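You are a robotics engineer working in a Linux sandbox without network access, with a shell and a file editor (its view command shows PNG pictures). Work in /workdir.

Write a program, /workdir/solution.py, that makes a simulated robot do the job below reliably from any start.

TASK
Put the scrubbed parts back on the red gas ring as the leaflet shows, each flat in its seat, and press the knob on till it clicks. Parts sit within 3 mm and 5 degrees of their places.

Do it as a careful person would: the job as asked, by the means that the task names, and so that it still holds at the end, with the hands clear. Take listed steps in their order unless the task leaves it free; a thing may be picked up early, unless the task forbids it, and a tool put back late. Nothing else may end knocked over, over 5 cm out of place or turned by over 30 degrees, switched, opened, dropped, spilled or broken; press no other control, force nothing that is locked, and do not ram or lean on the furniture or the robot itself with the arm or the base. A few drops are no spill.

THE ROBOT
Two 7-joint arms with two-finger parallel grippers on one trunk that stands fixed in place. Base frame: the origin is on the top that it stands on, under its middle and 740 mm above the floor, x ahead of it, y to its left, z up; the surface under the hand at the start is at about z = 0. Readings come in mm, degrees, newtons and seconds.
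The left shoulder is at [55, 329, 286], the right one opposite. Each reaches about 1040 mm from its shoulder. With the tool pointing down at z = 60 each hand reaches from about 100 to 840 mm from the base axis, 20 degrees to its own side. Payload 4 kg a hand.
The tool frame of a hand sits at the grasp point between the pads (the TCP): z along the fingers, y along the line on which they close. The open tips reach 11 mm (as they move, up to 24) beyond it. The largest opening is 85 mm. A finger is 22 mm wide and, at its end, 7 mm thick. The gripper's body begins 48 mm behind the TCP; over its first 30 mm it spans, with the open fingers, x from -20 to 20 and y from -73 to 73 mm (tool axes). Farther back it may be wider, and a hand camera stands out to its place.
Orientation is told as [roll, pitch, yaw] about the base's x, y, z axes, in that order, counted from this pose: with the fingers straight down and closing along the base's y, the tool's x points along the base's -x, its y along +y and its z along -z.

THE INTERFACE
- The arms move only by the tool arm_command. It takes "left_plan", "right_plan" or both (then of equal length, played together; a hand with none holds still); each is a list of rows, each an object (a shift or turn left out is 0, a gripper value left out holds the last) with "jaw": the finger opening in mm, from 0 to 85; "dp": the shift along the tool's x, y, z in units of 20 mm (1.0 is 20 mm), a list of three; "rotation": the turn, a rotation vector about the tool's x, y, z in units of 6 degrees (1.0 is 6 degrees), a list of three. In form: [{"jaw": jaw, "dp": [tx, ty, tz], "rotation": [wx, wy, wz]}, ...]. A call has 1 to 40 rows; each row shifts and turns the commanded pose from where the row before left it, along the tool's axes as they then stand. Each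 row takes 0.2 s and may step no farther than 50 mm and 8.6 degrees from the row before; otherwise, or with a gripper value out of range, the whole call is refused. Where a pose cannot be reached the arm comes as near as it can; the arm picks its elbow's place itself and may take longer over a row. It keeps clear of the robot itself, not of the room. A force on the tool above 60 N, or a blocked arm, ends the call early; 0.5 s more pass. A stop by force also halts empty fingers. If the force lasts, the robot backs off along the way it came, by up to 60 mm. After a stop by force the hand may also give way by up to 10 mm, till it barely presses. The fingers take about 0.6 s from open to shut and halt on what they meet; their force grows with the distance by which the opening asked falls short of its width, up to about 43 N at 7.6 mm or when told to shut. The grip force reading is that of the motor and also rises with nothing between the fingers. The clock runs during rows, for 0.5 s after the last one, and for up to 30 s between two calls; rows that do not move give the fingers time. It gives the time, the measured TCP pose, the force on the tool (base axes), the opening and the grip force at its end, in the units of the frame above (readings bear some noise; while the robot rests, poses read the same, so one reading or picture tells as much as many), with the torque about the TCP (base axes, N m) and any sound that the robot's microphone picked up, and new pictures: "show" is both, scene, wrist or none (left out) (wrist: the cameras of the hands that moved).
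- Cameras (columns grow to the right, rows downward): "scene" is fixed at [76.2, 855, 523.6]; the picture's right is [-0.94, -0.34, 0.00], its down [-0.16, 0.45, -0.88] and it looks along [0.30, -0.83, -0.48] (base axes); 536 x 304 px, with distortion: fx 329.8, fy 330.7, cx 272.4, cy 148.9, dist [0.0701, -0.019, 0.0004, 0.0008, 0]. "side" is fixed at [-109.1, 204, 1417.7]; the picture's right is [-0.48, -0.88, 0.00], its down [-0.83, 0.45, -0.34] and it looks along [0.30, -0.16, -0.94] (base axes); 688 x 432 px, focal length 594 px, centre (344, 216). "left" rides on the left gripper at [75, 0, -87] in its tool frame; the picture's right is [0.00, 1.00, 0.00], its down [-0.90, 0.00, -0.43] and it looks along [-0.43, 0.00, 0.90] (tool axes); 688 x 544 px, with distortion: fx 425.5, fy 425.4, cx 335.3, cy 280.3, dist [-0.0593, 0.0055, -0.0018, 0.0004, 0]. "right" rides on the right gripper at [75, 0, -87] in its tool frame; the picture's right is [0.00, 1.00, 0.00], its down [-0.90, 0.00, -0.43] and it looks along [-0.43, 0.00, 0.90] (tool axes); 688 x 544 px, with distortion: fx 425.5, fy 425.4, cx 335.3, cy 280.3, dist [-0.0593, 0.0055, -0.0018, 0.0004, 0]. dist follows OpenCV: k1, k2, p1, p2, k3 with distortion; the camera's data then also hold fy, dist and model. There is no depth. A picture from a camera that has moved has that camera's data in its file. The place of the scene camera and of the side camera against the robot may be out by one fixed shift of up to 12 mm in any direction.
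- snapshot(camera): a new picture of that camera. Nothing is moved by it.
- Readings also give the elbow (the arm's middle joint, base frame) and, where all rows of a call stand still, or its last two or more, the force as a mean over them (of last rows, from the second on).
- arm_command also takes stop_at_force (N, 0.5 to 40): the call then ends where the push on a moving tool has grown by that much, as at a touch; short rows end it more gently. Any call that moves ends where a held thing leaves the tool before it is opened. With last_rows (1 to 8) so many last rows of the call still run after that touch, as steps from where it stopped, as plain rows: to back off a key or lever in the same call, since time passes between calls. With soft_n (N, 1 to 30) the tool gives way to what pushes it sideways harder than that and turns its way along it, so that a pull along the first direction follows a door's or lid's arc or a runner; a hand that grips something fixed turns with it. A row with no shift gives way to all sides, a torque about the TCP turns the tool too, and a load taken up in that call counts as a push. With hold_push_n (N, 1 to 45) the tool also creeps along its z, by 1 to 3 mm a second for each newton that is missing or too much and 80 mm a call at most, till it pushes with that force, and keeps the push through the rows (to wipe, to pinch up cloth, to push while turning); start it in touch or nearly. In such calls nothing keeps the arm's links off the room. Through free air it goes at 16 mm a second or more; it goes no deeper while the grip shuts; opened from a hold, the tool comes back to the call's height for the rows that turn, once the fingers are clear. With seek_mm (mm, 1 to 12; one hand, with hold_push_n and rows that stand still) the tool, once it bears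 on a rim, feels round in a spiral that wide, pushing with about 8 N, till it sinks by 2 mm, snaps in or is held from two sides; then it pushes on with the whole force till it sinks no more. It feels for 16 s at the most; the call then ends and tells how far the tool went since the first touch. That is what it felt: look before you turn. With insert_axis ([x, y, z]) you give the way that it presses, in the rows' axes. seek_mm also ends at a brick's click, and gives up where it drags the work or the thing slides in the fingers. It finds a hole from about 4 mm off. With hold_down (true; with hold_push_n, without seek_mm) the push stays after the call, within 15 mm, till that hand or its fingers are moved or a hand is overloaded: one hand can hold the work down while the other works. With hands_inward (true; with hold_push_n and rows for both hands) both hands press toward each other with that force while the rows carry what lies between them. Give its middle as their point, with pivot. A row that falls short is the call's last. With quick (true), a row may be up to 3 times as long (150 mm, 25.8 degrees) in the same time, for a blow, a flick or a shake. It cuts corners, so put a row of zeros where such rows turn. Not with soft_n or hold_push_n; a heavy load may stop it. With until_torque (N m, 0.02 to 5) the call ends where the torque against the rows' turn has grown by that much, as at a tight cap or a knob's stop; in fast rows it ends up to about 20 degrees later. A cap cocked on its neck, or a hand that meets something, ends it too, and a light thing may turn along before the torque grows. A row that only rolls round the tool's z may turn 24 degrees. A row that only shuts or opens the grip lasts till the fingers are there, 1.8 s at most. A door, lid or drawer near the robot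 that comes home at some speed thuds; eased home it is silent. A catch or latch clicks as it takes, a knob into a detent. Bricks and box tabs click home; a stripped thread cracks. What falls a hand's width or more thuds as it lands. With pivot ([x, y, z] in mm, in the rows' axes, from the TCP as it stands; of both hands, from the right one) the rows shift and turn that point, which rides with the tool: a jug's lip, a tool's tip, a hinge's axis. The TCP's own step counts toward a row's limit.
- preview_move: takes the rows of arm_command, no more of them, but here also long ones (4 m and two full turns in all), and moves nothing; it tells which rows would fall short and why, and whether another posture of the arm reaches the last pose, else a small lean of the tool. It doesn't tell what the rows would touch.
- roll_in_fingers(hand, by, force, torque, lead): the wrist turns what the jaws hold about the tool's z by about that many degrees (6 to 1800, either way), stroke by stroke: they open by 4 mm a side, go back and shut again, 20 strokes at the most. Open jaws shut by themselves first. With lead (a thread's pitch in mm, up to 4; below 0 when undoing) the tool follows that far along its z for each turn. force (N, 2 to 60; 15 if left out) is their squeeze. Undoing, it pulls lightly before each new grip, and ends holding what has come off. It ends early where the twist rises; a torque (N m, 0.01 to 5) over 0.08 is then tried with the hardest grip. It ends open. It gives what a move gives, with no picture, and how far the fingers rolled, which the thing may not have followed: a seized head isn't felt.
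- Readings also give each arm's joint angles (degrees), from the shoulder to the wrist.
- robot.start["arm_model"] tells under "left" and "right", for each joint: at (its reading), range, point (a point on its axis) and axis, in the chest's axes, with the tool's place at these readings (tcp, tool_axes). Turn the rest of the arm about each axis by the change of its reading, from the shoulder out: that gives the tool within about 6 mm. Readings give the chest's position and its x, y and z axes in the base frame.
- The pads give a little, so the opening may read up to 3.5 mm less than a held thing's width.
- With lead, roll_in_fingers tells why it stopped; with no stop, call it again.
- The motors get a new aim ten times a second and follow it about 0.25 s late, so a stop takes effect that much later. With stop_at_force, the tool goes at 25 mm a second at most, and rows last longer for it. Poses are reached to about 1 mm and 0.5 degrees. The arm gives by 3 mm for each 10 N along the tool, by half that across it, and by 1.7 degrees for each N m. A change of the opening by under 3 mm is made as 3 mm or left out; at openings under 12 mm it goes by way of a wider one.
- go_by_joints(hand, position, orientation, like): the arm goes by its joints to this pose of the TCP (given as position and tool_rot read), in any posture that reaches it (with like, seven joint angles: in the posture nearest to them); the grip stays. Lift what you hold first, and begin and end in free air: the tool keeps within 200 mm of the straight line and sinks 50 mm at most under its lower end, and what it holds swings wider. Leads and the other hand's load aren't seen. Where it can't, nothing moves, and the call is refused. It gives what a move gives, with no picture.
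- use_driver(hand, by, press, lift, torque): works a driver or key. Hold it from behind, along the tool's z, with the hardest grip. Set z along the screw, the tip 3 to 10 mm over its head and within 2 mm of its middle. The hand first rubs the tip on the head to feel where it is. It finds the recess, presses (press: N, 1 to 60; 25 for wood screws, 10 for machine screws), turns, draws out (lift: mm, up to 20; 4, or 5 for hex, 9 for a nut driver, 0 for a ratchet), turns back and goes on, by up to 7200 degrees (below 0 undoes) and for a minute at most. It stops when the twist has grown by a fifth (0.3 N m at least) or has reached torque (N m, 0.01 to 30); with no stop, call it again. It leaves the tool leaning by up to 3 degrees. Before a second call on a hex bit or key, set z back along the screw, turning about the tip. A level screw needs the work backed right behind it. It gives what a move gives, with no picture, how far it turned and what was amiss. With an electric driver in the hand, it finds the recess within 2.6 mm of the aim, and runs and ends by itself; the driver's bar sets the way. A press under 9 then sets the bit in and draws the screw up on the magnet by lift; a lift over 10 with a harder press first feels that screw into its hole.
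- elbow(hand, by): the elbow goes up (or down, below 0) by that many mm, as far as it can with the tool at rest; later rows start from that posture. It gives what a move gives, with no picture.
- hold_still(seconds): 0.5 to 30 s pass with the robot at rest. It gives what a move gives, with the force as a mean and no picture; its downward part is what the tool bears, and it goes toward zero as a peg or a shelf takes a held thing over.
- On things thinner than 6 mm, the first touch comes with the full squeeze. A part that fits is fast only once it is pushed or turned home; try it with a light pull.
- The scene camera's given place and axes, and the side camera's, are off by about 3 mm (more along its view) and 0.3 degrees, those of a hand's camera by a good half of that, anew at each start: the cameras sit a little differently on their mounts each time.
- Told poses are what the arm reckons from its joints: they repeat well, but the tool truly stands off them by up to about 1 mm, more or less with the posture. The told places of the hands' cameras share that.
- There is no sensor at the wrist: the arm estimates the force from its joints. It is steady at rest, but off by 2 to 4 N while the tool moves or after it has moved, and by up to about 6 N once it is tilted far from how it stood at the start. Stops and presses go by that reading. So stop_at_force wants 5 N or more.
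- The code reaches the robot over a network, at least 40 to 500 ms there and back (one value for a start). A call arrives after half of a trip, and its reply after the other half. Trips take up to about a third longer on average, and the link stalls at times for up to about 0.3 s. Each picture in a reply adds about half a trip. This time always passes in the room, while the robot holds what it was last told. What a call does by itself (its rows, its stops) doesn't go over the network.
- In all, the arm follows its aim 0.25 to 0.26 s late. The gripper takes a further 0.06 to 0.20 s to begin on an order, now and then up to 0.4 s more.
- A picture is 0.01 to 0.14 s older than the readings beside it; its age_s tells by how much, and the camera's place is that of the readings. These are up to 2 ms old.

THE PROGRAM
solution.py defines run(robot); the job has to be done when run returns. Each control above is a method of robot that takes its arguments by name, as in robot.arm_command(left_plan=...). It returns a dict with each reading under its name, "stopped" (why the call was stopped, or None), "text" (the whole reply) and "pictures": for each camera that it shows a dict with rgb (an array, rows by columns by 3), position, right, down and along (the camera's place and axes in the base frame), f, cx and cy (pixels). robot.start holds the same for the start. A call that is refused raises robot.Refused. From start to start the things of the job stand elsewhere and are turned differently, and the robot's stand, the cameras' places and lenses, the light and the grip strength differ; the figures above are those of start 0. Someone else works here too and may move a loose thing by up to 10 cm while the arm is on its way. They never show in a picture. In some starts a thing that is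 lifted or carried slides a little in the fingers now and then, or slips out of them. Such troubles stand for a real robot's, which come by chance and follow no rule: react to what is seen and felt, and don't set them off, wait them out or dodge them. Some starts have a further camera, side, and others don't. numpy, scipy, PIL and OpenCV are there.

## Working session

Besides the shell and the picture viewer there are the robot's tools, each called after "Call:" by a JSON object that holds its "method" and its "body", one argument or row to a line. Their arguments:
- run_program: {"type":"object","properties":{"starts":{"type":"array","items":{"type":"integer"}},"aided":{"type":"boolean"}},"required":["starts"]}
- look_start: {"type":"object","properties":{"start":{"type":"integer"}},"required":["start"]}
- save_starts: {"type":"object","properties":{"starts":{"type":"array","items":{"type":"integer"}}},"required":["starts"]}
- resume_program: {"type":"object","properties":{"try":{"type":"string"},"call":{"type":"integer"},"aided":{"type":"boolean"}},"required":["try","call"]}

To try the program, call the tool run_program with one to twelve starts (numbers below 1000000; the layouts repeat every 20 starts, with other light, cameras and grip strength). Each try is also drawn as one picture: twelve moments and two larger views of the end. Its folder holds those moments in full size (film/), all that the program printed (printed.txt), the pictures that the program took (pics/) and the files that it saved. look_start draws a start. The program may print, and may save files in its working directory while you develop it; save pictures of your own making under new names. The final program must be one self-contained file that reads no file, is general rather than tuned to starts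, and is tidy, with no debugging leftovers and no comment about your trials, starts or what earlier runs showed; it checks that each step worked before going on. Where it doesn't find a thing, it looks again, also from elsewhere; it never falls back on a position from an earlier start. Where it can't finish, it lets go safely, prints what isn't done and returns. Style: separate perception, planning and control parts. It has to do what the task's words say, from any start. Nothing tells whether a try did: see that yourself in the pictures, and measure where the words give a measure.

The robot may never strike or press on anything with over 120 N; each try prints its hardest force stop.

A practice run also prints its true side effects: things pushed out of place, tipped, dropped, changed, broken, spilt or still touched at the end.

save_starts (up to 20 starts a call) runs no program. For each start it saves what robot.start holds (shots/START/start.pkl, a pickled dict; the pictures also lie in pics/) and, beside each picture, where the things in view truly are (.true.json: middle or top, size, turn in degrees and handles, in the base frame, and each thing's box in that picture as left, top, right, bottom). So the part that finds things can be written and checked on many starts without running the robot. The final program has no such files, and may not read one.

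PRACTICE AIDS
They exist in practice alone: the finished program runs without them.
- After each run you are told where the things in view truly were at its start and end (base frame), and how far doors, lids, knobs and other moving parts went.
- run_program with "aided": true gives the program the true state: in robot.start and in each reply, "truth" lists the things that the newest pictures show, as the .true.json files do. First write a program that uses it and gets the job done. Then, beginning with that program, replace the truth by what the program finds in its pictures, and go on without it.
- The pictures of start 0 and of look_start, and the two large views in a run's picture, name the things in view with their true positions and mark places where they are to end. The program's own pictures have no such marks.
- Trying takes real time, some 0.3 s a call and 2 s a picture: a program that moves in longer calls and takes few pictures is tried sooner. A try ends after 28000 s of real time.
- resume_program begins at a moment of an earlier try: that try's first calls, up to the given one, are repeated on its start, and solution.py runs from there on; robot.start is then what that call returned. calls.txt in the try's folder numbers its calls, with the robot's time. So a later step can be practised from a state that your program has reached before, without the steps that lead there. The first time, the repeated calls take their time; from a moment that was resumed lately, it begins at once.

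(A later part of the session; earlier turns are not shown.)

```bash
cd /workdir/dev; cat p2_*.py p3_*.py
```

```text
# ----------------------------------------------------------------------------------------------
# What the things look like and where they belong (gas ring axes: x to its back, z up)
# ----------------------------------------------------------------------------------------------

QUARTERS = (0, 90, 180, 270)
CORNERS = [(x, y) for x in (-78, 78) for y in (-78, 78)]
TRAY_FLOOR = 4.0
PLATE = 62.0
SPINDLE = (-130.0, 0.0)


def on_plate(outline, **options):
    return Turned([(radius, PLATE + height) for radius, height in outline], **options)


GAS_RING = Shape([
    Bar((-162.9, -126.4, 0), (119.5, 126.4, PLATE - 1.2), along=""),
    Bar((-162.9, -126.4, PLATE - 1.2), (119.5, 126.4, PLATE - 0.2), along="xy"),
    on_plate([(14, 0), (34, 0), (34, 15), (31, 18), (15.2, 18), (14, 15.8)], hidden=(0, 1)),
    on_plate([(0, 0), (3.9, 0), (3.9, 11.8), (2.7, 13), (0, 13)], at=SPINDLE),
    *[on_plate([(7.1, 0), (10.5, 0), (10.5, 5), (8.3, 5), (7.1, 2.7)], at=c, hidden=(0,)) for c in CORNERS],
], crease=0.8)

TRAY_REACH = (180, 135)
TRAY = Shape([
    *[Bar((-168, 132, 13), (168, 135, 14), yaw, "x") for yaw in (0, 180)],
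    *[Bar((177, -123, 13), (180, 123, 14), yaw, "y") for yaw in (0, 180)],
    *[Bar((168, side * 123, 13), (180, side * 135, 14), yaw, "") for yaw in (0, 180) for side in (-1, 1)],
], spacing=8)
BASE_STAND = Shape([Turned([(15, 0), (20, 0), (20, 14), (15, 14)])])


@dataclass(frozen=True)
class Grip:
    spots: tuple     # from the part's middle to the grip's: (away from the camera, along the closing line)
    width: float
    floor: float     # the fingertips stay above this height on the part
    lean: int        # the most that the tool may be pitched in a sound grip
    step: float = 5  # the tool may be turned on the part in steps of this many degrees


def by_wall(radius, width, floor, lean):
    return Grip(((0, -radius), (0, radius)), width, floor, lean)


def by_middle(width, floor, lean):
    return Grip(((0, 0),), width, floor, lean)


@dataclass(frozen=True, eq=False)
class Kind:
    name: str
    shape: Shape
    colour: str
    seat: tuple           # where its origin belongs on the gas ring
    entry: float          # how far above its seat it first meets what guides it
    grip: Grip
    under: Grip = None    # its grip when it lies upside down, if that is another one
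    host: "Kind" = None   # the part that it sits on, if not the gas ring itself
    square: bool = False  # it fits four ways round, not any way

    @property
    def radius(self):
        return np.linalg.norm(self.shape.skin[:, :2], axis=1).max()

    @property
    def height(self):
        return self.shape.skin[:, 2].max()


DISH = Kind("drip dish", Shape([
    Turned([(34.9, 0), (80, 0), (80, 12), (84, 12), (84, 14), (76, 14), (76, 1.6), (34.9, 1.6)], hidden=(1, 2, 6))], spacing=4),
    "steel", (0, 0, PLATE), 18, by_wall(79.6, 8.5, 4.0, 25), under=by_wall(56.5, 47, 4.0, 15))
BASE = Kind("burner base", Shape([
    Turned([(0, 0), (13, 0), (13, 14), (46, 14), (46, 19), (32, 19), (32, 21.7), (30.7, 23), (29, 23), (29, 19),
            (15, 19), (15, 36), (10, 36), (8.9, 34.5), (8.9, 22), (0, 22)], hidden=(2, 5, 14))]),
    "steel", (0, 0, PLATE + 4), 14, by_middle(30, 24.5, 30), under=by_middle(26, 24.0, 30))
LARGE_CROWN = Kind("large crown", Shape([
    Turned([(33, 0), (47, 0), (47, 14), (36, 14), (36, 16.8), (34.8, 18), (33, 18)], hidden=(3,))]),
    "brass", (0, 0, PLATE + 23), 4, by_wall(39, 16, 5.0, 20), host=BASE)
COVER = Kind("cover ring", Shape([
    Turned([(37, 0), (49, 0), (49, 7), (46, 10), (32, 10), (32, 4.5), (37, 4.5)], hidden=(6,))], crease=0.3),
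    "black", (0, 0, PLATE + 37), 4, by_wall(39.5, 18.5, 0.7, 0), host=LARGE_CROWN)
SMALL_CROWN = Kind("small crown", Shape([
    Turned([(0, 0), (8, 0), (8, 10), (17, 10), (17, 21), (11, 21), (11, 23.7), (9.7, 25), (0, 25)], hidden=(2,))], spacing=2),
    "brass", (0, 0, PLATE + 30), 10, by_middle(34, 14.5, 15), host=BASE)
CAP = Kind("burner cap", Shape([
    Turned([(12, 0), (19.5, 0), (19.5, 8), (17.5, 10), (0, 10), (0, 4.5), (12, 4.5)], hidden=(6,))], spacing=2, crease=0.3),
    "black", (0, 0, PLATE + 51), 4, by_middle(39, 1.0, 15), host=SMALL_CROWN)
SUPPORT = Kind("pan support", Shape([
    *[Bar((74.3, -75, 31.2), (81.7, 75, 37), yaw, "y") for yaw in QUARTERS],
    *[Bar((36.3, -3.7, 65.3), (81.3, 3.7, 75.7), yaw, "xy") for yaw in QUARTERS],
    *[Bar((74.3, -3.7, 37), (81.3, 3.7, 66), yaw, "z") for yaw in QUARTERS],
    *[Turned([(0, 1.3), (5.9, 1.3), (5.9, 34), (0, 34)], at=c, hidden=(2,)) for c in CORNERS]], spacing=4, crease=0.1),
    "black", (0, 0, PLATE), 5, Grip(((47, 0),), 7.5, 56.0, 20, step=90), square=True)
TRIVET = Kind("pot trivet", Shape([
    Turned([(44.9, 6), (53, 6), (53, 16), (44.9, 16)]),
    *[Bar((20, -1.5, 7.7), (45, 1.5, 16), yaw + 45, "x") for yaw in QUARTERS],
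    *[Bar((45.8, side * 6.3, 0), (51.8, side * 8.7, 6), yaw, "xz") for yaw in QUARTERS for side in (-1, 1)]], spacing=2.5),
    "steel", (0, 0, PLATE + 70), 6, by_wall(48.3, 9, 7.0, 15), host=SUPPORT, square=True)
KNOB = Kind("control knob", Shape([
    Turned([(0, 0), (17.9, 0), (17.9, 17), (15, 20), (0, 20)])], spacing=2, crease=0.3),
    "black", (*SPINDLE, PLATE), 13, by_middle(36, 6.0, 20))

LEAFLET_ORDER = (DISH, BASE, LARGE_CROWN, COVER, SMALL_CROWN, CAP, SUPPORT, TRIVET, KNOB)

CAMERA_IN_TOOL = pose((75, 0, -87), np.array([(0, 1, 0), (-0.9035, 0, -0.4286), (-0.4286, 0, 0.9035)]).T)
HOUSINGS = [Bar((20, -24, -130), (100, 24, -80)), Bar((-65, -45, -130), (45, 45, -72))]
PAD_HALF_WIDTH = 11.0
UPPER_ARM, FOREARM, WRIST_TO_TCP = 421.0, 314.0, 310.0


def fingertip(opening):
    """How far the fingertips reach beyond the TCP; they swing on links."""
    return np.sqrt(57.5 ** 2 - (opening / 2 - 5.5) ** 2) - 33.2


def gripper_bars(opening):
    """Pads, fingers, links and body of the gripper, in the tool's axes."""
    half, tip = opening / 2, fingertip(opening)
    bars = [Bar((-20, -73, -80), (20, 73, -48))]
    for side in (-1, 1):
        bars += [Bar((-PAD_HALF_WIDTH, side * half, tip - 38), (PAD_HALF_WIDTH, side * (half + 7.5), tip)),
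                 Bar((-8, side * (half + 7), tip - 40), (8, side * (half + 12), tip - 10)),
                 Bar((-14, side * (half + 2), tip - 62), (14, side * (half + 29), tip - 32)),
                 Bar((-14, side * (half + 20), tip - 75), (14, side * (half + 45), tip - 46))]
    return bars

# ----------------------------------------------------------------------------------------------
# Perception: fitting the edges of a shape to pictures
# ----------------------------------------------------------------------------------------------

SECTORS = 6  # classes of the directions of edges


class View:
    """One picture of a hand camera, with the hand as it stood."""

    def __init__(self, picture, tool, opening, mount):
        axes = np.column_stack([picture["right"], picture["down"], picture["along"]])
        self.told = pose(picture["position"], Rotation.from_matrix(axes).as_matrix())
        self.camera = self.told @ mount
        self.tool, self.gripper = tool, gripper_bars(opening)
        self.focal = float(picture["f"]), float(picture.get("fy", picture["f"]))
        self.centre = float(picture["cx"]), float(picture["cy"])
        self.lens = [float(term) for term in picture.get("dist", np.zeros(5))]
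        self.rgb = cv2.GaussianBlur(picture["rgb"].astype(np.float32), (0, 0), 0.7)
        mix = np.array([(0.33, 0.34, 0.33), (0.35, 0, -0.35), (-0.2, 0.4, -0.2)], np.float32)
        self.channels = self.rgb @ mix.T
        slopes = np.linalg.norm(np.diff(self.channels[:320], axis=1), axis=2)
        self.faint = 0.9 * np.median(slopes) + 0.004 * np.median(self.channels[:320, :, 0])
        self.blank = np.zeros(self.rgb.shape[:2], np.uint8)
        self._grain = {}

    def without(self, bodies):
        """The same view with those edges blanked out that these things account for."""
        view = copy(self)
        view.blank, view._grain = self.blank.copy(), {}
        for body in bodies:
            points, tangents, _ = self.edges_of(*body, [other for other in bodies if other is not body])
            if len(points):
                borne = self.edges_across(self.project(points), self.normals(points, tangents), 2)[1].max(axis=1) > 0.3
                strokes = np.stack([self.project(points + step * tangents) for step in (-3, 3)], axis=1)
                cv2.polylines(view.blank, list(np.rint(strokes[borne]).astype(np.int32)), False, 1, thickness=4)
        return view

    def project(self, points):
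        return self.pixels_of(*apply(inverse(self.camera), points).T)

    def pixels_of(self, right, down, depth):
        """Where points given in the camera's axes appear."""
        x, y = (np.clip(offset / np.maximum(depth, 1), -2, 2) for offset in (right, down))
        (k1, k2, p1, p2, k3), (fx, fy), (cx, cy) = self.lens, self.focal, self.centre
        r2 = x * x + y * y
        gain = 1 + r2 * (k1 + r2 * (k2 + r2 * k3)) + 2 * (p1 * y + p2 * x)
        return np.stack([(x * gain + p2 * r2) * fx + cx, (y * gain + p1 * r2) * fy + cy], axis=-1)

    def shows(self, points, others=()):
        """Which points are in the picture and hidden neither by the fingers nor by other things."""
        pixels, eye = self.project(points), self.camera[:3, 3]
        seen = ((pixels > 5) & (pixels < np.array(self.rgb.shape[1::-1]) - 6)).all(axis=1)
        seen[seen] = self.blank[tuple(np.rint(pixels[seen]).astype(int).T[::-1])] == 0
        lifted = points + 1.5 * unit(eye - points)
        to_tool = inverse(self.tool)
        for bar in self.gripper:
            for dx, dy in ((-1, -1), (1, 1), (-1, 1), (1, -1)):
                seen &= ~bar.blocks(apply(to_tool, eye), apply(to_tool, points) + (dx, dy, 0))
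        for shape, place in others:
            seen &= ~shape.blocks(apply(inverse(place), eye), apply(inverse(place), lifted))
        return seen

    def edges_of(self, shape, place, others=()):
        """Visible edge points of a shape: place, direction and weight of each."""
        weights = shape.edge_weights(apply(inverse(place), self.camera[:3, 3]))
        index = np.flatnonzero(weights)
        index = index[self.shows(apply(place, shape.points[index]), others)]
        return apply(place, shape.points[index]), shape.tangents[index] @ place[:3, :3].T, weights[index]

    def tint(self, shape, place, others):
        """How yellow and how bright a shape looks, against the picture at large; None if it is out of sight."""
        eye = apply(inverse(place), self.camera[:3, 3])
        points = apply(place, shape.skin[~shape.blocks(eye, shape.skin + 0.5 * unit(eye - shape.skin))])
        points = points[self.shows(points, others)]
        if len(points) < 10:
            return None
        colour = np.median(sample(self.rgb, self.project(points)[None])[0], axis=0)
        red, _, blue = (colour + 1) / (np.median(self.rgb[:320:4, ::4], axis=(0, 1)) + 1)
        return (red - blue) / (red + blue), colour.mean() / np.percentile(self.channels[::4, ::4, 0], 90)

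    def normals(self, points, tangents):
        along = unit(self.project(points + 0.1 * tangents) - self.project(points))
        return np.stack([-along[..., 1], along[..., 0]], axis=-1)

    def edges_across(self, pixels, normals, span):
        """Along each normal: the offsets at which the picture has edges, and how clear they are."""
        steps = np.arange(-span - 2, span + 3)
        tangents = np.stack([normals[:, 1], -normals[:, 0]], axis=1)
        line = pixels[:, None] + steps[:, None] * normals[:, None]
        colour = np.mean([sample(self.channels, line + k * tangents[:, None]) for k in (-1.5, 0, 1.5)], axis=0)
        slope = np.linalg.norm(colour[:, 2:] - colour[:, :-2], axis=2) / 2
        before, here, after = slope[:, :-2], slope[:, 1:-1], slope[:, 2:]
        peak = (here > before) & (here >= after)
        offsets = steps[2:-2] + peak * 0.5 * (before - after) / np.minimum(before - 2 * here + after, -1e-6)
        return offsets, peak * here ** 2 / (here ** 2 + (2 * self.faint) ** 2)

    def grain(self, blur):
        """Edge direction at each pixel, as a vector at twice its angle that is 1 long on clear edges."""
        if blur not in self._grain:
            smooth = cv2.GaussianBlur(self.channels, (0, 0), 1.0)
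            gy, gx = np.gradient(smooth, axis=(0, 1))
            xx, yy, xy = (gx * gx).sum(2), (gy * gy).sum(2), (gx * gy).sum(2)
            field = np.dstack([xx - yy, 2 * xy]) / (xx + yy + np.float32(2.5 * self.faint) ** 2)[..., None]
            self._grain[blur] = cv2.GaussianBlur(field * (1 - self.blank[..., None]), (0, 0), blur)
        return self._grain[blur]


def sample(image, pixels):
    return cv2.remap(image, pixels.astype(np.float32), None, cv2.INTER_LINEAR)


def sector_of(normals):
    return (np.arctan2(normals[:, 1], normals[:, 0]) / np.pi * SECTORS // 1).astype(int) % SECTORS


@dataclass
class Fit:
    place: np.ndarray
    score: float          # share of the visible edges that the pictures bear out
    proof: float          # the same, but each picture and each direction of edge counts alike
    information: np.ndarray


def moved(place, step):
    """A pose shifted by step[:3] and turned about its own origin by step[3:], in the base's axes."""
    return pose(place[:3, 3] + step[:3], turn(step[3:]) @ place[:3, :3])


def step_between(start, end):
    spin = Rotation.from_matrix(end[:3, :3] @ start[:3, :3].T).as_rotvec(degrees=True)
    return np.concatenate([end[:3, 3] - start[:3, 3], spin])


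class EdgeMatch:
    """Picture edges near the edges of a posed shape, and how these move with the pose."""

    def __init__(self, bodies, pivot, views, others, span):
        rows = []
        for number, view in enumerate(views):
            for body in bodies:
                points, tangents, weights = view.edges_of(*body, [*others, *(b for b in bodies if b is not body)])
                if len(points) == 0:
                    continue
                pixels, normals = view.project(points), view.normals(points, tangents)
                pull = np.stack([((view.project(points + 0.1 * axis) - pixels) * normals).sum(1) * 10
                                 for axis in np.eye(3)], axis=1)
                slopes = np.hstack([pull, np.radians(np.cross(points - pivot, pull))])
                rows.append((slopes, weights, number * SECTORS + sector_of(normals), *view.edges_across(pixels, normals, span)))
        rows = rows or [(np.zeros((1, 6)), np.zeros(1), np.zeros(1, int), np.zeros((1, 1)), np.zeros((1, 1)))]
        self.slopes, self.weights, self.groups, self.offsets, self.clarity = map(np.concatenate, zip(*rows))
        self.span = span

    def nearest(self, step, width):
        """For each edge point after the step: the way to the best picture edge, and its worth."""
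        gaps = self.offsets - (self.slopes @ step)[:, None]
        worth = self.clarity * np.exp(-0.5 * (gaps / width) ** 2)
        best = np.arange(len(gaps)), worth.argmax(axis=1)
        return gaps[best], worth[best]

    def best_step(self, spread, prior_step, prior, width):
        """Random search, drawing in on its best steps."""
        grid = np.arange(-self.span, self.span + 0.25, 0.5)
        keep = slice(None, None, 1 + len(self.weights) // 400)
        table = np.stack([(self.clarity[keep] * np.exp(-0.5 * ((self.offsets[keep] - g) / width) ** 2)).max(axis=1)
                          for g in grid], axis=1)
        weights = self.weights[keep] * keep.step
        rng, rows = np.random.default_rng(0), np.arange(len(table))
        steps = np.vstack([np.zeros(6), rng.normal(size=(2500, 6)) * spread])
        for shrink in (0.4, 0.25, 0.15, 0.08, 0):
            cells = np.clip(np.rint((steps @ self.slopes[keep].T + self.span) * 2), 0, len(grid) - 1).astype(int)
            gain = table[rows, cells] @ weights - 0.5 * (((steps - prior_step) / prior) ** 2).sum(axis=1)
            best = steps[np.argsort(-gain)[:25]]
            steps = np.vstack([best, np.repeat(best, 30, axis=0) + rng.normal(size=(750, 6)) * spread * shrink])
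        return best[0]

    def settle(self, step, prior_step, prior, widths):
        """Robust least squares from the given step on."""
        for width in widths:
            gaps, worth = self.nearest(step, width)
            weighted = self.slopes.T * (worth * self.weights)
            information = weighted @ self.slopes
            step = step + np.linalg.solve(information + np.diag(prior ** -2), weighted @ gaps + (prior_step - step) / prior ** 2)
        return step, information


def fit_shape(shape, guess, spread, views, others=(), riders=()):
    """The pose near guess that suits the views best.

    spread: how far off the guess may be (shift, then turn, in the base's axes).
    others: (shape, pose) of things that may hide it. riders: (shape, pose on it) of things that move with it.
    """
    spread = np.maximum(np.array(spread, float), 1e-3)
    scale = max(view.focal[0] / np.linalg.norm(view.camera[:3, 3] - guess[:3, 3]) for view in views)
    wander = np.hypot(spread[:3].max(), np.radians(spread[3:].max()) * np.abs(shape.points).max())
    place = guess
    for share in (1.0, 0.35, 0.0):
        bodies = [(shape, place), *((rider, place @ on) for rider, on in riders)]
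        match = EdgeMatch(bodies, place[:3, 3], views, others, int(np.clip(2.2 * share * wander * scale, 4, 36)))
        home, step = step_between(place, guess), np.zeros(6)
        if share:
            step = match.best_step(spread * share, home, spread, max(1.0, 0.12 * share * wander * scale))
        step, information = match.settle(step, home, spread, (1.5, 1.2, 1.0, 0.8, 0.8, 0.8))
        place = moved(place, step)
    borne, seen = (np.bincount(match.groups, weights, len(views) * SECTORS)
                   for weights in (match.nearest(step, 0.9)[1] * match.weights, match.weights))
    return Fit(place, borne.sum() / max(seen.sum(), 20.0), np.mean((borne + 0.4) / (seen + 2)), information)


def votes_for(shape, view, attitude, spots, blur):
    """How well the picture's edges suit a posed shape when it is shifted to each of some close spots."""
    layout, spots = spots.shape[:-1], spots.reshape(-1, 3)
    middle = spots.mean(axis=0)
    chosen = np.flatnonzero(shape.edge_weights(apply(inverse(attitude), view.camera[:3, 3] - middle)) > 0.35)
    chosen = chosen[np.linspace(0, len(chosen) - 1, 70).astype(int)]
    points = apply(attitude, shape.points[chosen])
    normals = view.normals(points + middle, shape.tangents[chosen] @ attitude[:3, :3].T)
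    (nx, ny), sectors = normals.T, sector_of(normals)
    weights = 1 / (np.bincount(sectors)[sectors] + 4.0)
    origins, arms = apply(inverse(view.camera), spots).T, (points @ view.camera[:3, :3]).T
    field = sample(view.grain(blur), view.pixels_of(*(np.float32(origins[:, :, None]) + np.float32(arms[:, None]))))
    return ((field[..., 0] * (nx * nx - ny * ny) + field[..., 1] * 2 * nx * ny) @ weights / weights.sum()).reshape(layout)


def scan(shape, views, centre, reach, attitudes, heights=(0.0,), count=4, pitch=4.0, blur=1.5):
    """The likeliest poses of a shape within reach of centre: one of the attitudes, raised by one of the heights.

    Heights that are close share one count of votes, which is carried along the lines of sight.
    """
    ticks, heights = np.arange(-reach, reach + pitch / 2, pitch), np.array(heights)
    spots = np.dstack([*np.meshgrid(centre[0] + ticks, centre[1] + ticks), np.zeros((len(ticks),) * 2)])
    strips = np.array_split(np.arange(len(ticks)), max(1, round(reach / 50)))
    layers = np.array_split(np.arange(len(heights)), 1 + np.ptp(heights) // 20)
    votes = np.zeros((len(attitudes), len(heights), len(ticks), len(ticks)), np.float32)
    for view, (index, attitude), layer in product(views, enumerate(attitudes), layers):
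        level, eye = heights[layer].mean(), view.camera[:3, 3]
        tally = np.block([[votes_for(shape, view, shifted(attitude, UP * level), spots[np.ix_(rows, columns)], blur)
                           for columns in strips] for rows in strips])
        drop = eye[2] - apply(attitude, shape.points.mean(axis=0))[2]
        for i in layer:
            seen_at = eye[:2] + (spots[..., :2] - eye[:2]) * (drop - level) / (drop - heights[i])
            votes[index, i] += sample(tally, (seen_at - spots[0, 0, :2]) / pitch)
    best, which = votes.max(axis=0), votes.argmax(axis=0)
    peaks = sorted(zip(*np.nonzero(best == maximum_filter(best, size=5))), key=lambda cell: -best[cell])
    return [shifted(attitudes[which[cell]], spots[cell[1:]] + UP * heights[cell[0]]) for cell in peaks[:count]]


def calibrate(views, guess):
    """How a camera truly sits on its hand, from its views of the gas ring; and where that stands."""
    fits = [(view, fit_shape(GAS_RING, guess, (4, 4, 2.5, 0.4, 0.4, 1), [view])) for view in views]
    fits = [(view, fit) for view, fit in fits if fit.score > 0.4]
    slack = np.diag(np.array([0.5, 0.5, 0.5, 0.08, 0.08, 0.08]) ** 2)
    scales = [np.linalg.cholesky(np.linalg.inv(np.linalg.inv(fit.information + 1e-3 * np.eye(6)) + slack)).T for _, fit in fits]
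    prior = np.array([2, 2, 2, 0.25, 0.25, 0.25, 50, 50, 0.6, 0.1, 0.1, 20])

    def misfit(steps):
        mount, ring = moved(np.eye(4), steps[:6]), moved(guess, steps[6:])
        gaps = [scale @ step_between(view.camera @ inverse(view.told @ mount) @ ring, fit.place)
                for (view, fit), scale in zip(fits, scales)]
        return np.concatenate([*gaps, steps / prior])

    steps = least_squares(misfit, np.zeros(12), loss="soft_l1", f_scale=2).x
    return moved(np.eye(4), steps[:6]), moved(guess, steps[6:]), len(fits)
```

```bash
cd /workdir/dev; cat p4_*.py p5_*.py
```

```text
# ----------------------------------------------------------------------------------------------
# Perception: where everything is
# ----------------------------------------------------------------------------------------------

CLEAR, SURE, LIKELY = 0.65, 0.45, 0.3  # scores of fits
TILTS = ((0, 1), (12, 6), (25, 10), (38, 12), (52, 12), (70, 12), (90, 12))  # each with the directions to try


def nearby(bodies, place):
    return [body for body in bodies if gap_between(body[1], place) < 330]


def ways_to_lie(kind, tilt, directions):
    """Poses of a tilted part over the origin, with its lowest point at height 0."""
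    spins = range(0, 90, 6 if kind is SUPPORT else 30) if kind.square else [0]
    turns = [turn(heading(direction) * tilt) @ turn(UP * spin)
             for direction, spin in product(np.arange(directions) * 360 / directions, spins)]
    return [pose(-UP * (kind.shape.skin @ axes[2]).min(), axes) for axes in turns]


def misfit(kind, on_ring):
    """How far a part is off its seat: sideways, in height anywhere on it, and in its turn."""
    rise = apply(on_ring, kind.shape.skin)[:, 2] - kind.shape.skin[:, 2] - kind.seat[2]
    return np.array([np.linalg.norm(on_ring[:2, 3] - kind.seat[:2]), np.abs(rise).max(),
                     abs(wrap(yaw_of(on_ring), 90)) * kind.square])


class Scene:
    def __init__(self):
        self.ring = None
        self.trays = []
        self.stands = []
        self.loose = {}       # kind: pose in the base's axes
        self.seated = {}      # kind: pose in the gas ring's axes
        self.last_seen = {}   # kind: position, of parts that are neither
        self.clicked = False  # the knob has

    def missing(self):
        return [kind for kind in LEAFLET_ORDER if kind not in self.loose and kind not in self.seated]

    def place_of(self, kind):
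        return self.ring @ self.seated[kind] if kind in self.seated else self.loose.get(kind)

    def is_on_ring(self, kind):
        place = self.place_of(kind)
        return place is not None and gap_between(place, self.ring) < 70 + kind.radius and place[2, 3] > PLATE - 20

    def forget(self, kind, place):
        self.loose.pop(kind, None)
        self.seated.pop(kind, None)
        self.last_seen[kind] = place[:3, 3]

    def play_of(self, kind):
        """How far a seated part sits off its exact place."""
        return self.seated[kind][:3, 3] - kind.seat if kind else np.zeros(3)

    def bodies(self, without=None):
        return [(GAS_RING, self.ring), *((TRAY, tray) for tray in self.trays), *((BASE_STAND, stand) for stand in self.stands),
                *((kind.shape, self.place_of(kind)) for kind in (*self.seated, *self.loose) if kind is not without)]

    def obstacles(self, without, position, reach):
        points = np.concatenate([apply(place, shape.skin) for shape, place in self.bodies(without)])
        return points[np.linalg.norm(points[:, :2] - position[:2], axis=1) < reach]

    def floor_at(self, position):
        """The height of the gas ring's plate, a tray's floor or the table there."""
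        x, y, _ = apply(inverse(self.ring), position)
        if -163 < x < 120 and abs(y) < 127:
            return PLATE
        in_tray = any((np.abs(apply(inverse(tray), position)[:2]) < TRAY_REACH).all() for tray in self.trays)
        return TRAY_FLOOR if in_tray else 0.0

    def find_ring(self, view, centre, yaws):
        guesses = scan(GAS_RING, [view], centre, 150, [upright(0, 0, 0, yaw) for yaw in yaws])
        riders = [(kind.shape, on_ring) for kind, on_ring in self.seated.items()]
        hiding = [(kind.shape, place) for kind, place in self.loose.items()]
        fits = [fit_shape(GAS_RING, guess, (4, 4, 1.5, 0.2, 0.2, 3), [view], hiding, riders) for guess in guesses]
        best = max(fits, key=lambda fit: fit.score)
        if best.score > SURE:
            self.ring = upright(*best.place[:2, 3], 0, yaw_of(best.place))
        return best.score > SURE

    def see_ring(self, views, held=()):
        """The gas ring as these pictures have it."""
        return fit_shape(GAS_RING, self.ring, (1.5, 1.5, 0.8, 0.15, 0.15, 0.4), views, nearby([*held, *self.bodies()[1:]], self.ring))

    def find_tray(self, views, centre):
        attitudes = [upright(0, 0, 0, yaw_of(self.ring) + yaw) for yaw in range(-30, 31, 3)]
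        fits = [fit_shape(TRAY, guess, (3, 3, 1, 0, 0, 2), views) for guess in scan(TRAY, views, centre, 100, attitudes)]
        best = max(fits, key=lambda fit: fit.score)
        if best.score > 0.35:
            self.trays = [tray for tray in self.trays if gap_between(tray, best.place) > 200] + [best.place]

    def fit_part(self, kind, guess, spread, views):
        """spread: how far off the guess may be sideways, in height, in tilt and, if that shows, in its turn."""
        sideways, height, tilt, spin = spread
        spin = spin if kind.square else tilt * sine(tilt_of(guess))
        return fit_shape(kind.shape, guess, (sideways, sideways, height, tilt, tilt, spin), views,
                         nearby(self.bodies(without=kind), guess))

    def is_believable(self, kind, fit, views):
        """A fit shows this kind if it has its colour, rests on something and isn't a known part taken for it."""
        tints = [tint for view in views if (tint := view.tint(kind.shape, fit.place, nearby(self.bodies(kind), fit.place)))]
        yellow, bright = np.median(tints or [(0, 1)], axis=0)
        if (yellow > 0.3) != (kind.colour == "brass") or (kind.colour == "black" and bright > 0.75):
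            return False
        skin, top = apply(fit.place, kind.shape.skin), apply(fit.place, UP * kind.height)
        lowest = skin[skin[:, 2].argmin()]
        height = lowest[2] - self.floor_at(lowest)
        if height < -4 or (height > 4 and cKDTree(skin).query(self.obstacles(kind, top, 400))[0].min(initial=99) > 7):
            return False
        for other in (*self.seated, *self.loose):
            place = self.place_of(other)
            alike = (other.colour == "brass") == (kind.colour == "brass") and 0.7 < other.radius / kind.radius < 1.4
            if other is not kind and alike and np.linalg.norm(apply(place, UP * other.height) - top) < 14:
                if self.fit_part(other, place, (1, 0.5, 0.5, 1), views).score > fit.score:
                    return False
        return True

    def book(self, kind, place):
        """Note where a loose part is. A round one is taken to be turned as its tray is."""
        tray = min(self.trays, key=lambda tray: gap_between(tray, place), default=self.ring)
        self.loose[kind] = place if kind.square else place @ upright(0, 0, 0, yaw_of(tray) - yaw_of(place))
        if kind is BASE and not self.stands:
            self.stands.append(place)

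    def find_upright(self, kinds, views, centre, reach):
        """Look for parts that stand upright near centre; the best fits have the first claim."""
        found = []
        for kind in kinds:
            yaws = range(-45, 45, 5 if kind is SUPPORT else 15) if kind.square else [0]
            attitudes = [upright(0, 0, self.floor_at(centre), yaw_of(self.ring) + yaw) for yaw in yaws]
            for guess in scan(kind.shape, views, centre, reach, attitudes, pitch=3.0 if kind.radius < 30 else 4.0):
                guess[2, 3] = self.floor_at(guess[:3, 3])
                found.append((kind, self.fit_part(kind, guess, (3, 0.7, 0.3, 3 if kind is SUPPORT else 8), views)))
        booked = set()
        for kind, fit in sorted(found, key=lambda pair: -pair[1].score):
            apart = all(gap_between(place, fit.place) > 0.7 * (other.radius + kind.radius)
                        for other, place in self.loose.items() if other in booked or other not in kinds)
            if fit.score > SURE and kind not in booked and apart and self.is_believable(kind, fit, views):
                self.book(kind, fit.place)
                booked.add(kind)

    def find_fallen(self, kind, views, centre, reach):
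        """Look for a part that may lie any way, and on other things."""
        heights = np.arange(0, self.obstacles(kind, centre, 1.3 * reach)[:, 2].max(initial=20), 4.0)
        best, rests = None, [view.without(self.bodies(kind)) for view in views]
        for tilt, directions in TILTS:
            for attitudes in (ways_to_lie(kind, either, directions) for either in {tilt, 180 - tilt}):
                for guess in scan(kind.shape, rests, centre, reach, attitudes, heights, blur=2.5):
                    fit = self.fit_part(kind, guess, (3, 3, 6, 10), rests)
                    if fit.proof > LIKELY:
                        fit = self.fit_part(kind, fit.place, (1.5, 1.5, 4, 4), rests)
                    if fit.proof > (best.proof if best else SURE) and self.is_believable(kind, fit, views):
                        best = fit
            if best and best.proof > CLEAR:
                break
        if best:
            self.book(kind, best.place)

    def see_part(self, kind, views):
        """Bring a loose part's pose up to date; False if it isn't there any more."""
        place = self.loose[kind]
        fit = self.fit_part(kind, place, (2.5, 0.7, 0.5, 1.5) if tilt_of(place) < 2 else (2.5, 1.2, 1.5, 1.5), views)
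        if fit.score > SURE:
            self.loose[kind] = fit.place
        return fit.score > SURE

    def see_held(self, kind, view, guess):
        """A part in the fingers; unless it is clearly where it should be, it may have slid or swung."""
        others, spin = nearby(self.bodies(kind), guess), 1.5 if kind.square else 0
        best = fit_shape(kind.shape, guess, (2, 2, 1, 2, 2, spin), [view], others)
        if best.score < CLEAR:
            pads = view.tool @ pose((0, 0, 20))
            for slide, swing in product((0, 5, 10), (-8, 0, 8)):
                start = pads @ pose((0, 0, slide), turn((0, swing, 0))) @ inverse(pads) @ guess
                fit = fit_shape(kind.shape, start, (3, 3, 3, 4, 4, spin), [view], others)
                if fit.score > best.score + 0.02:
                    best = fit
        return best

    def check_part(self, kind, guess, views):
        """Measure a part against the gas ring, and book it as seated, loose or missing."""
        self.forget(kind, guess)
        fit = self.fit_part(kind, guess, (2, 1.5, min(3, 100 / kind.radius), 2), views)
        if fit.score < LIKELY:
            return
        self.loose[kind] = fit.place
        if gap_between(fit.place, self.ring @ pose(kind.seat)) > 10:
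            return
        ring = self.see_ring(views)
        on_ring = inverse(ring.place) @ fit.place
        if ring.score > LIKELY and (misfit(kind, on_ring) < (2.5, 2.5, 3.5)).all() and (self.clicked or kind is not KNOB):
            del self.loose[kind]
            self.seated[kind] = upright(*on_ring[:2, 3], kind.seat[2], yaw_of(on_ring))

    def check_seats(self, views):
        """Measure the parts that are at their seats, unless a seated part lies on them and vouches for them."""
        for kind in LEAFLET_ORDER[::-1]:
            place = self.place_of(kind)
            at_seat = place is not None and (misfit(kind, inverse(self.ring) @ place) < 5).all()
            if at_seat and not (kind in self.seated and any(other.host is kind for other in self.seated)):
                self.check_part(kind, place, views)


# ----------------------------------------------------------------------------------------------
# Planning: how to hold a part so that the hand fits in at both ends of its way
# ----------------------------------------------------------------------------------------------

ROOM = 5.0        # the clearance that the hand should keep
OVERTURNED = 115  # a part that is tilted farther is taken from its underside


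@dataclass
class Transfer:
    kind: Kind
    hand: "Hand"
    grip: Grip
    take: np.ndarray         # the tool's pose on the part as the fingers shut
    hold: np.ndarray         # the part's pose in the tool's axes once they have squared it up
    opening: float           # of the fingers before they shut
    goal: np.ndarray = None  # where the part is to go, in the gas ring's axes

    @property
    def part(self):
        return self.hand.tool @ self.hold

    @property
    def depth(self):
        """How far the fingers reach down the part."""
        return self.kind.height - self.grip.floor

    def tool_over(self, ring, offset):
        """The tool's pose that holds the part level, this far from its goal."""
        return ring @ shifted(self.goal, offset) @ inverse(self.hold)


def viewpoint(target, distance, pitch, yaw):
    """The tool's pose from which its camera sees target clear of the fingers."""
    axes = tool_axes(0, pitch, yaw)
    camera = pose(axes=axes) @ CAMERA_IN_TOOL
    return pose(np.array(target) - distance * unit(camera[:3, :3] @ (0, -0.15, 1)) - camera[:3, 3], axes)


def tool_yaw(tool):
    return np.degrees(np.arctan2(-tool[0, 1], tool[1, 1]))


def strain(hand, tool):
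    """0 where the arm is at ease, more near its limits, infinite beyond them."""
    wrist = tool[:3, 3] - WRIST_TO_TCP * tool[:3, 2] - hand.shoulder
    span, bearing = np.linalg.norm(wrist), np.degrees(np.arctan2(wrist[1], wrist[0]))
    twist = hand.side * (tool_yaw(tool) - bearing) % 360
    slant = 180 - tilt_of(tool)
    if not (256 < span < 700 and 15 < twist < 250 and slant < 55 and -80 < hand.side * bearing < 100):
        return np.inf
    upper_arm, forearm = (np.degrees(np.arcsin(wrist[2] / span) + sign * np.arccos((own ** 2 + span ** 2 - other ** 2) / (2 * own * span)))
                          for sign, own, other in ((1, UPPER_ARM, FOREARM), (-1, FOREARM, UPPER_ARM)))
    if (heading(bearing) * sine(90 - forearm) + UP * sine(forearm)) @ tool[:3, 2] < -0.3:
        return np.inf
    return (max(0, 275 - span) / 20 + max(0, span - 620) / 40 + max(0, 35 - twist) / 20 + max(0, twist - 150) / 50
            + max(0, slant - 20) / 8 + max(0, upper_arm - 84) / 4)


def viewpoints_round(hand, target, distance):
    """Three poses from which a hand sees the target with its arm at ease, along lines of sight that are well apart."""
    tools = [viewpoint(target, distance, pitch, hand.side * yaw) for yaw in range(0, 181, 15) for pitch in (-10, 5, 20)]
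    costs = [strain(hand, tool) for tool in tools]
    easy = [tool for tool, cost in zip(tools, costs) if cost <= max(0.5, sorted(costs)[5])]
    eyes = [(tool @ CAMERA_IN_TOOL)[:3, 3] for tool in easy]
    trio = max(combinations(range(len(easy)), 3),
               key=lambda trio: np.prod([np.linalg.norm(eyes[i] - eyes[j]) for i, j in combinations(trio, 2)]))
    return [easy[i] for i in trio]


def clearance(tool, opening, obstacles, floor):
    """The least gap between the hand and what stands beside it on its way in; above the fingers it needs more."""
    bars = gripper_bars(opening) + HOUSINGS
    margins = [ROOM if bar.high[2] < 0 else 0 for bar in bars]
    lowest = min(apply(tool, list(product(*zip(bar.low, bar.high))))[:, 2].min() - margin for bar, margin in zip(bars, margins))
    if lowest < floor - 1:
        return -np.inf
    obstacles = obstacles[obstacles[:, 2] > lowest - 0.4]
    swept = np.concatenate([obstacles + way * step for way in (-UP, tool[:3, 2]) for step in (0, 15, 30, 50)])
    local = apply(inverse(tool), swept[swept[:, 2] > lowest - 15])
    return min(np.linalg.norm(np.maximum(np.maximum(bar.low - local, local - bar.high), 0), axis=1).min(initial=50.0) - margin
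               for bar, margin in zip(bars, margins))


def tool_on(grip, spot, pitch, roll):
    """The tool's pose on a part. A steep grip by the middle is moved towards the pads' lower corners."""
    axes = tool_axes(roll, pitch, 0)
    slide = 0 if any(spot) else np.clip(abs(pitch) - 15, 0, 18) / 3
    rise = (PAD_HALF_WIDTH - slide) * sine(abs(pitch)) + (grip.width / 2 + ROOM + 7.5) * sine(abs(roll))
    tips = np.array([*spot, grip.floor + rise]) + axes[:, 0] * slide * np.sign(pitch)
    return pose(tips - axes[:, 2] * fingertip(grip.width), axes)


def grips_on(grip, sound):
    """Ways to take a part: a cost, the tool's pose on it, and that pose once the fingers have squared it up.

    A sound grip serves to seat the part; the others only to stand it up.
    """
    pitches = range(-grip.lean, grip.lean + 1, 5) if sound else range(-45, 46, 15)
    spins = [upright(0, 0, 0, yaw) for yaw in np.arange(0, 360, grip.step if sound else max(grip.step, 15))]
    for pitch, spot in product(pitches, grip.spots):
        outward = -np.sign(spot[1])
        for roll in {0, 3 * outward, 6 * outward} if sound else range(-20, 21, 10):
            cost = abs(pitch) / (6 if pitch > 0 else 4) + max(0, abs(pitch) - grip.lean) / 3 + abs(roll) / 3
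            take, squared = tool_on(grip, spot, pitch, roll), tool_on(grip, spot, pitch, 0)
            yield from ((cost, spin @ take, spin @ squared) for spin in spins)


def seats_for(kind, yaw):
    """The ways round that a part may sit, each with a cost for turning it out of line with the gas ring."""
    spins = QUARTERS if kind.square else range(0, 360, 30)
    return [(min(abs(wrap(spin)), 60) / 30, upright(*kind.seat, 90 * round(yaw / 90) + spin)) for spin in spins]


def free_places(kind, scene, hand):
    """Places in the trays where a part can be stood, each with a cost for want of room and for being hard to reach."""
    places = []
    for tray in scene.trays:
        spots = apply(tray, list(product(range(-140, 141, 10), range(-100, 101, 10), [TRAY_FLOOR])))
        room = cKDTree(scene.obstacles(kind, tray[:3, 3], 300)[:, :2]).query(spots[:, :2])[0] - kind.radius
        reach = [strain(hand, pose(spot + (0.7 * kind.radius, 0, 30), tool_axes(0, 0, 90 * hand.side))) for spot in spots]
        costs = np.maximum(0, 25 - room) / 3 + np.maximum(0, 5 - room) + 3 * np.minimum(reach, 4)
        places += [(costs[i], inverse(scene.ring) @ upright(*spots[i], spin))
                   for i in np.argsort(costs)[:30:3] for spin in range(0, 360, 45)]
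    return places


def best_goal(plan, scene, goals, limit=np.inf):
    """The cheapest of these goals for a part held as in the plan, and its cost; None if all cost more than limit."""
    options, best = [], None
    for cost, goal in goals:
        place = scene.ring @ goal
        tool = place @ inverse(plan.hold)
        options.append((cost + strain(plan.hand, tool) + max(0, tool[0, 3] - place[0, 3]) / 80, goal, tool))
    for cost, goal, tool in sorted(options, key=lambda option: option[0]):
        if cost >= limit:
            break
        gap = clearance(tool, plan.grip.width + 5, scene.obstacles(plan.kind, tool[:3, 3], 150), -np.inf)
        cost += 2 * max(0, 2.5 - gap)
        if cost < limit:
            best, limit = goal, cost
    return best, limit


def plan_pick(kind, scene, hands, failures, to_seat):
    """The cheapest way to take a part, and if asked on to its seat; None if there is none.

    failures: (hand, tool pose) of grips that didn't work out.
    """
    place, grip, face = scene.place_of(kind), kind.grip, np.eye(4)
    if tilt_of(place) > OVERTURNED:
        grip, face = kind.under or replace(grip, floor=1.0), pose(UP * kind.height, FINGERS_DOWN)
    options = []
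    for lean, take, squared in grips_on(grip, to_seat):
        tool = place @ face @ take
        for hand in hands:
            cost = lean + strain(hand, tool) + max(0, tool[0, 3] - 480) / 30
            if cost < np.inf and hand.side * (place[1, 3] - scene.ring[1, 3]) > -140:
                cost += sum(8 for other, failed in failures if other is hand and np.abs(failed - tool)[:3, :3].max() < 0.5
                            and gap_between(failed, tool) < 30)
                options.append((cost, hand, face @ take, face @ squared))
    own = kind.shape.skin[apply(face, kind.shape.skin)[:, 2] > grip.floor - 0.4]
    around = np.vstack([scene.obstacles(kind, place[:3, 3], kind.radius + 120), apply(place, own)])
    floor = min(scene.floor_at(place[:3, 3]), apply(place, kind.shape.skin)[:, 2].min())
    seats = seats_for(kind, yaw_of(place) - yaw_of(scene.ring))
    best, least = None, 25.0 if to_seat else np.inf
    for base_cost, hand, take, squared in sorted(options, key=lambda option: option[0]):
        if base_cost >= least:
            break
        for margin in (ROOM + 0.5, 3.0):
            plan = Transfer(kind, hand, grip, take, inverse(squared), grip.width + 2 * margin)
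            gap = clearance(place @ take, plan.opening, around, floor)
            cost = base_cost + 2 * max(0, ROOM - gap) if gap > 1.5 else np.inf
            if to_seat and cost < least:
                plan.goal, more = best_goal(plan, scene, seats, least - cost)
                cost = np.inf if plan.goal is None else cost + more
            if cost < least:
                best, least = plan, cost
    return best


def plan_handover(plan, taker):
    """For a part that is held by its underside: the tool poses of both hands, and the other hand's plan.

    The hands face each other over the gas ring, with their fingers crossed at right angles.
    """
    kind, side = plan.kind, plan.hand.side
    axis = np.array([0.0, -side, 0.0])
    giver_axes = np.column_stack([(-1, 0, 0), np.cross(axis, (-1, 0, 0)), axis]) @ plan.hold[:3, :3]
    lean = np.cross(giver_axes[:, 2], axis)
    place = pose((400, 0, 260), turn(unit(lean) * np.degrees(np.arcsin(np.linalg.norm(lean)))) @ giver_axes)
    takes = [take for cost, take, _ in grips_on(kind.grip, True) if cost == 0]
    take = max(takes, key=lambda take: (place @ take)[2, 0] - (place @ take)[0, 3] / 1e4)
    return place @ inverse(plan.hold), place @ take, Transfer(kind, taker, kind.grip, take, inverse(take), kind.grip.width + 13)
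```

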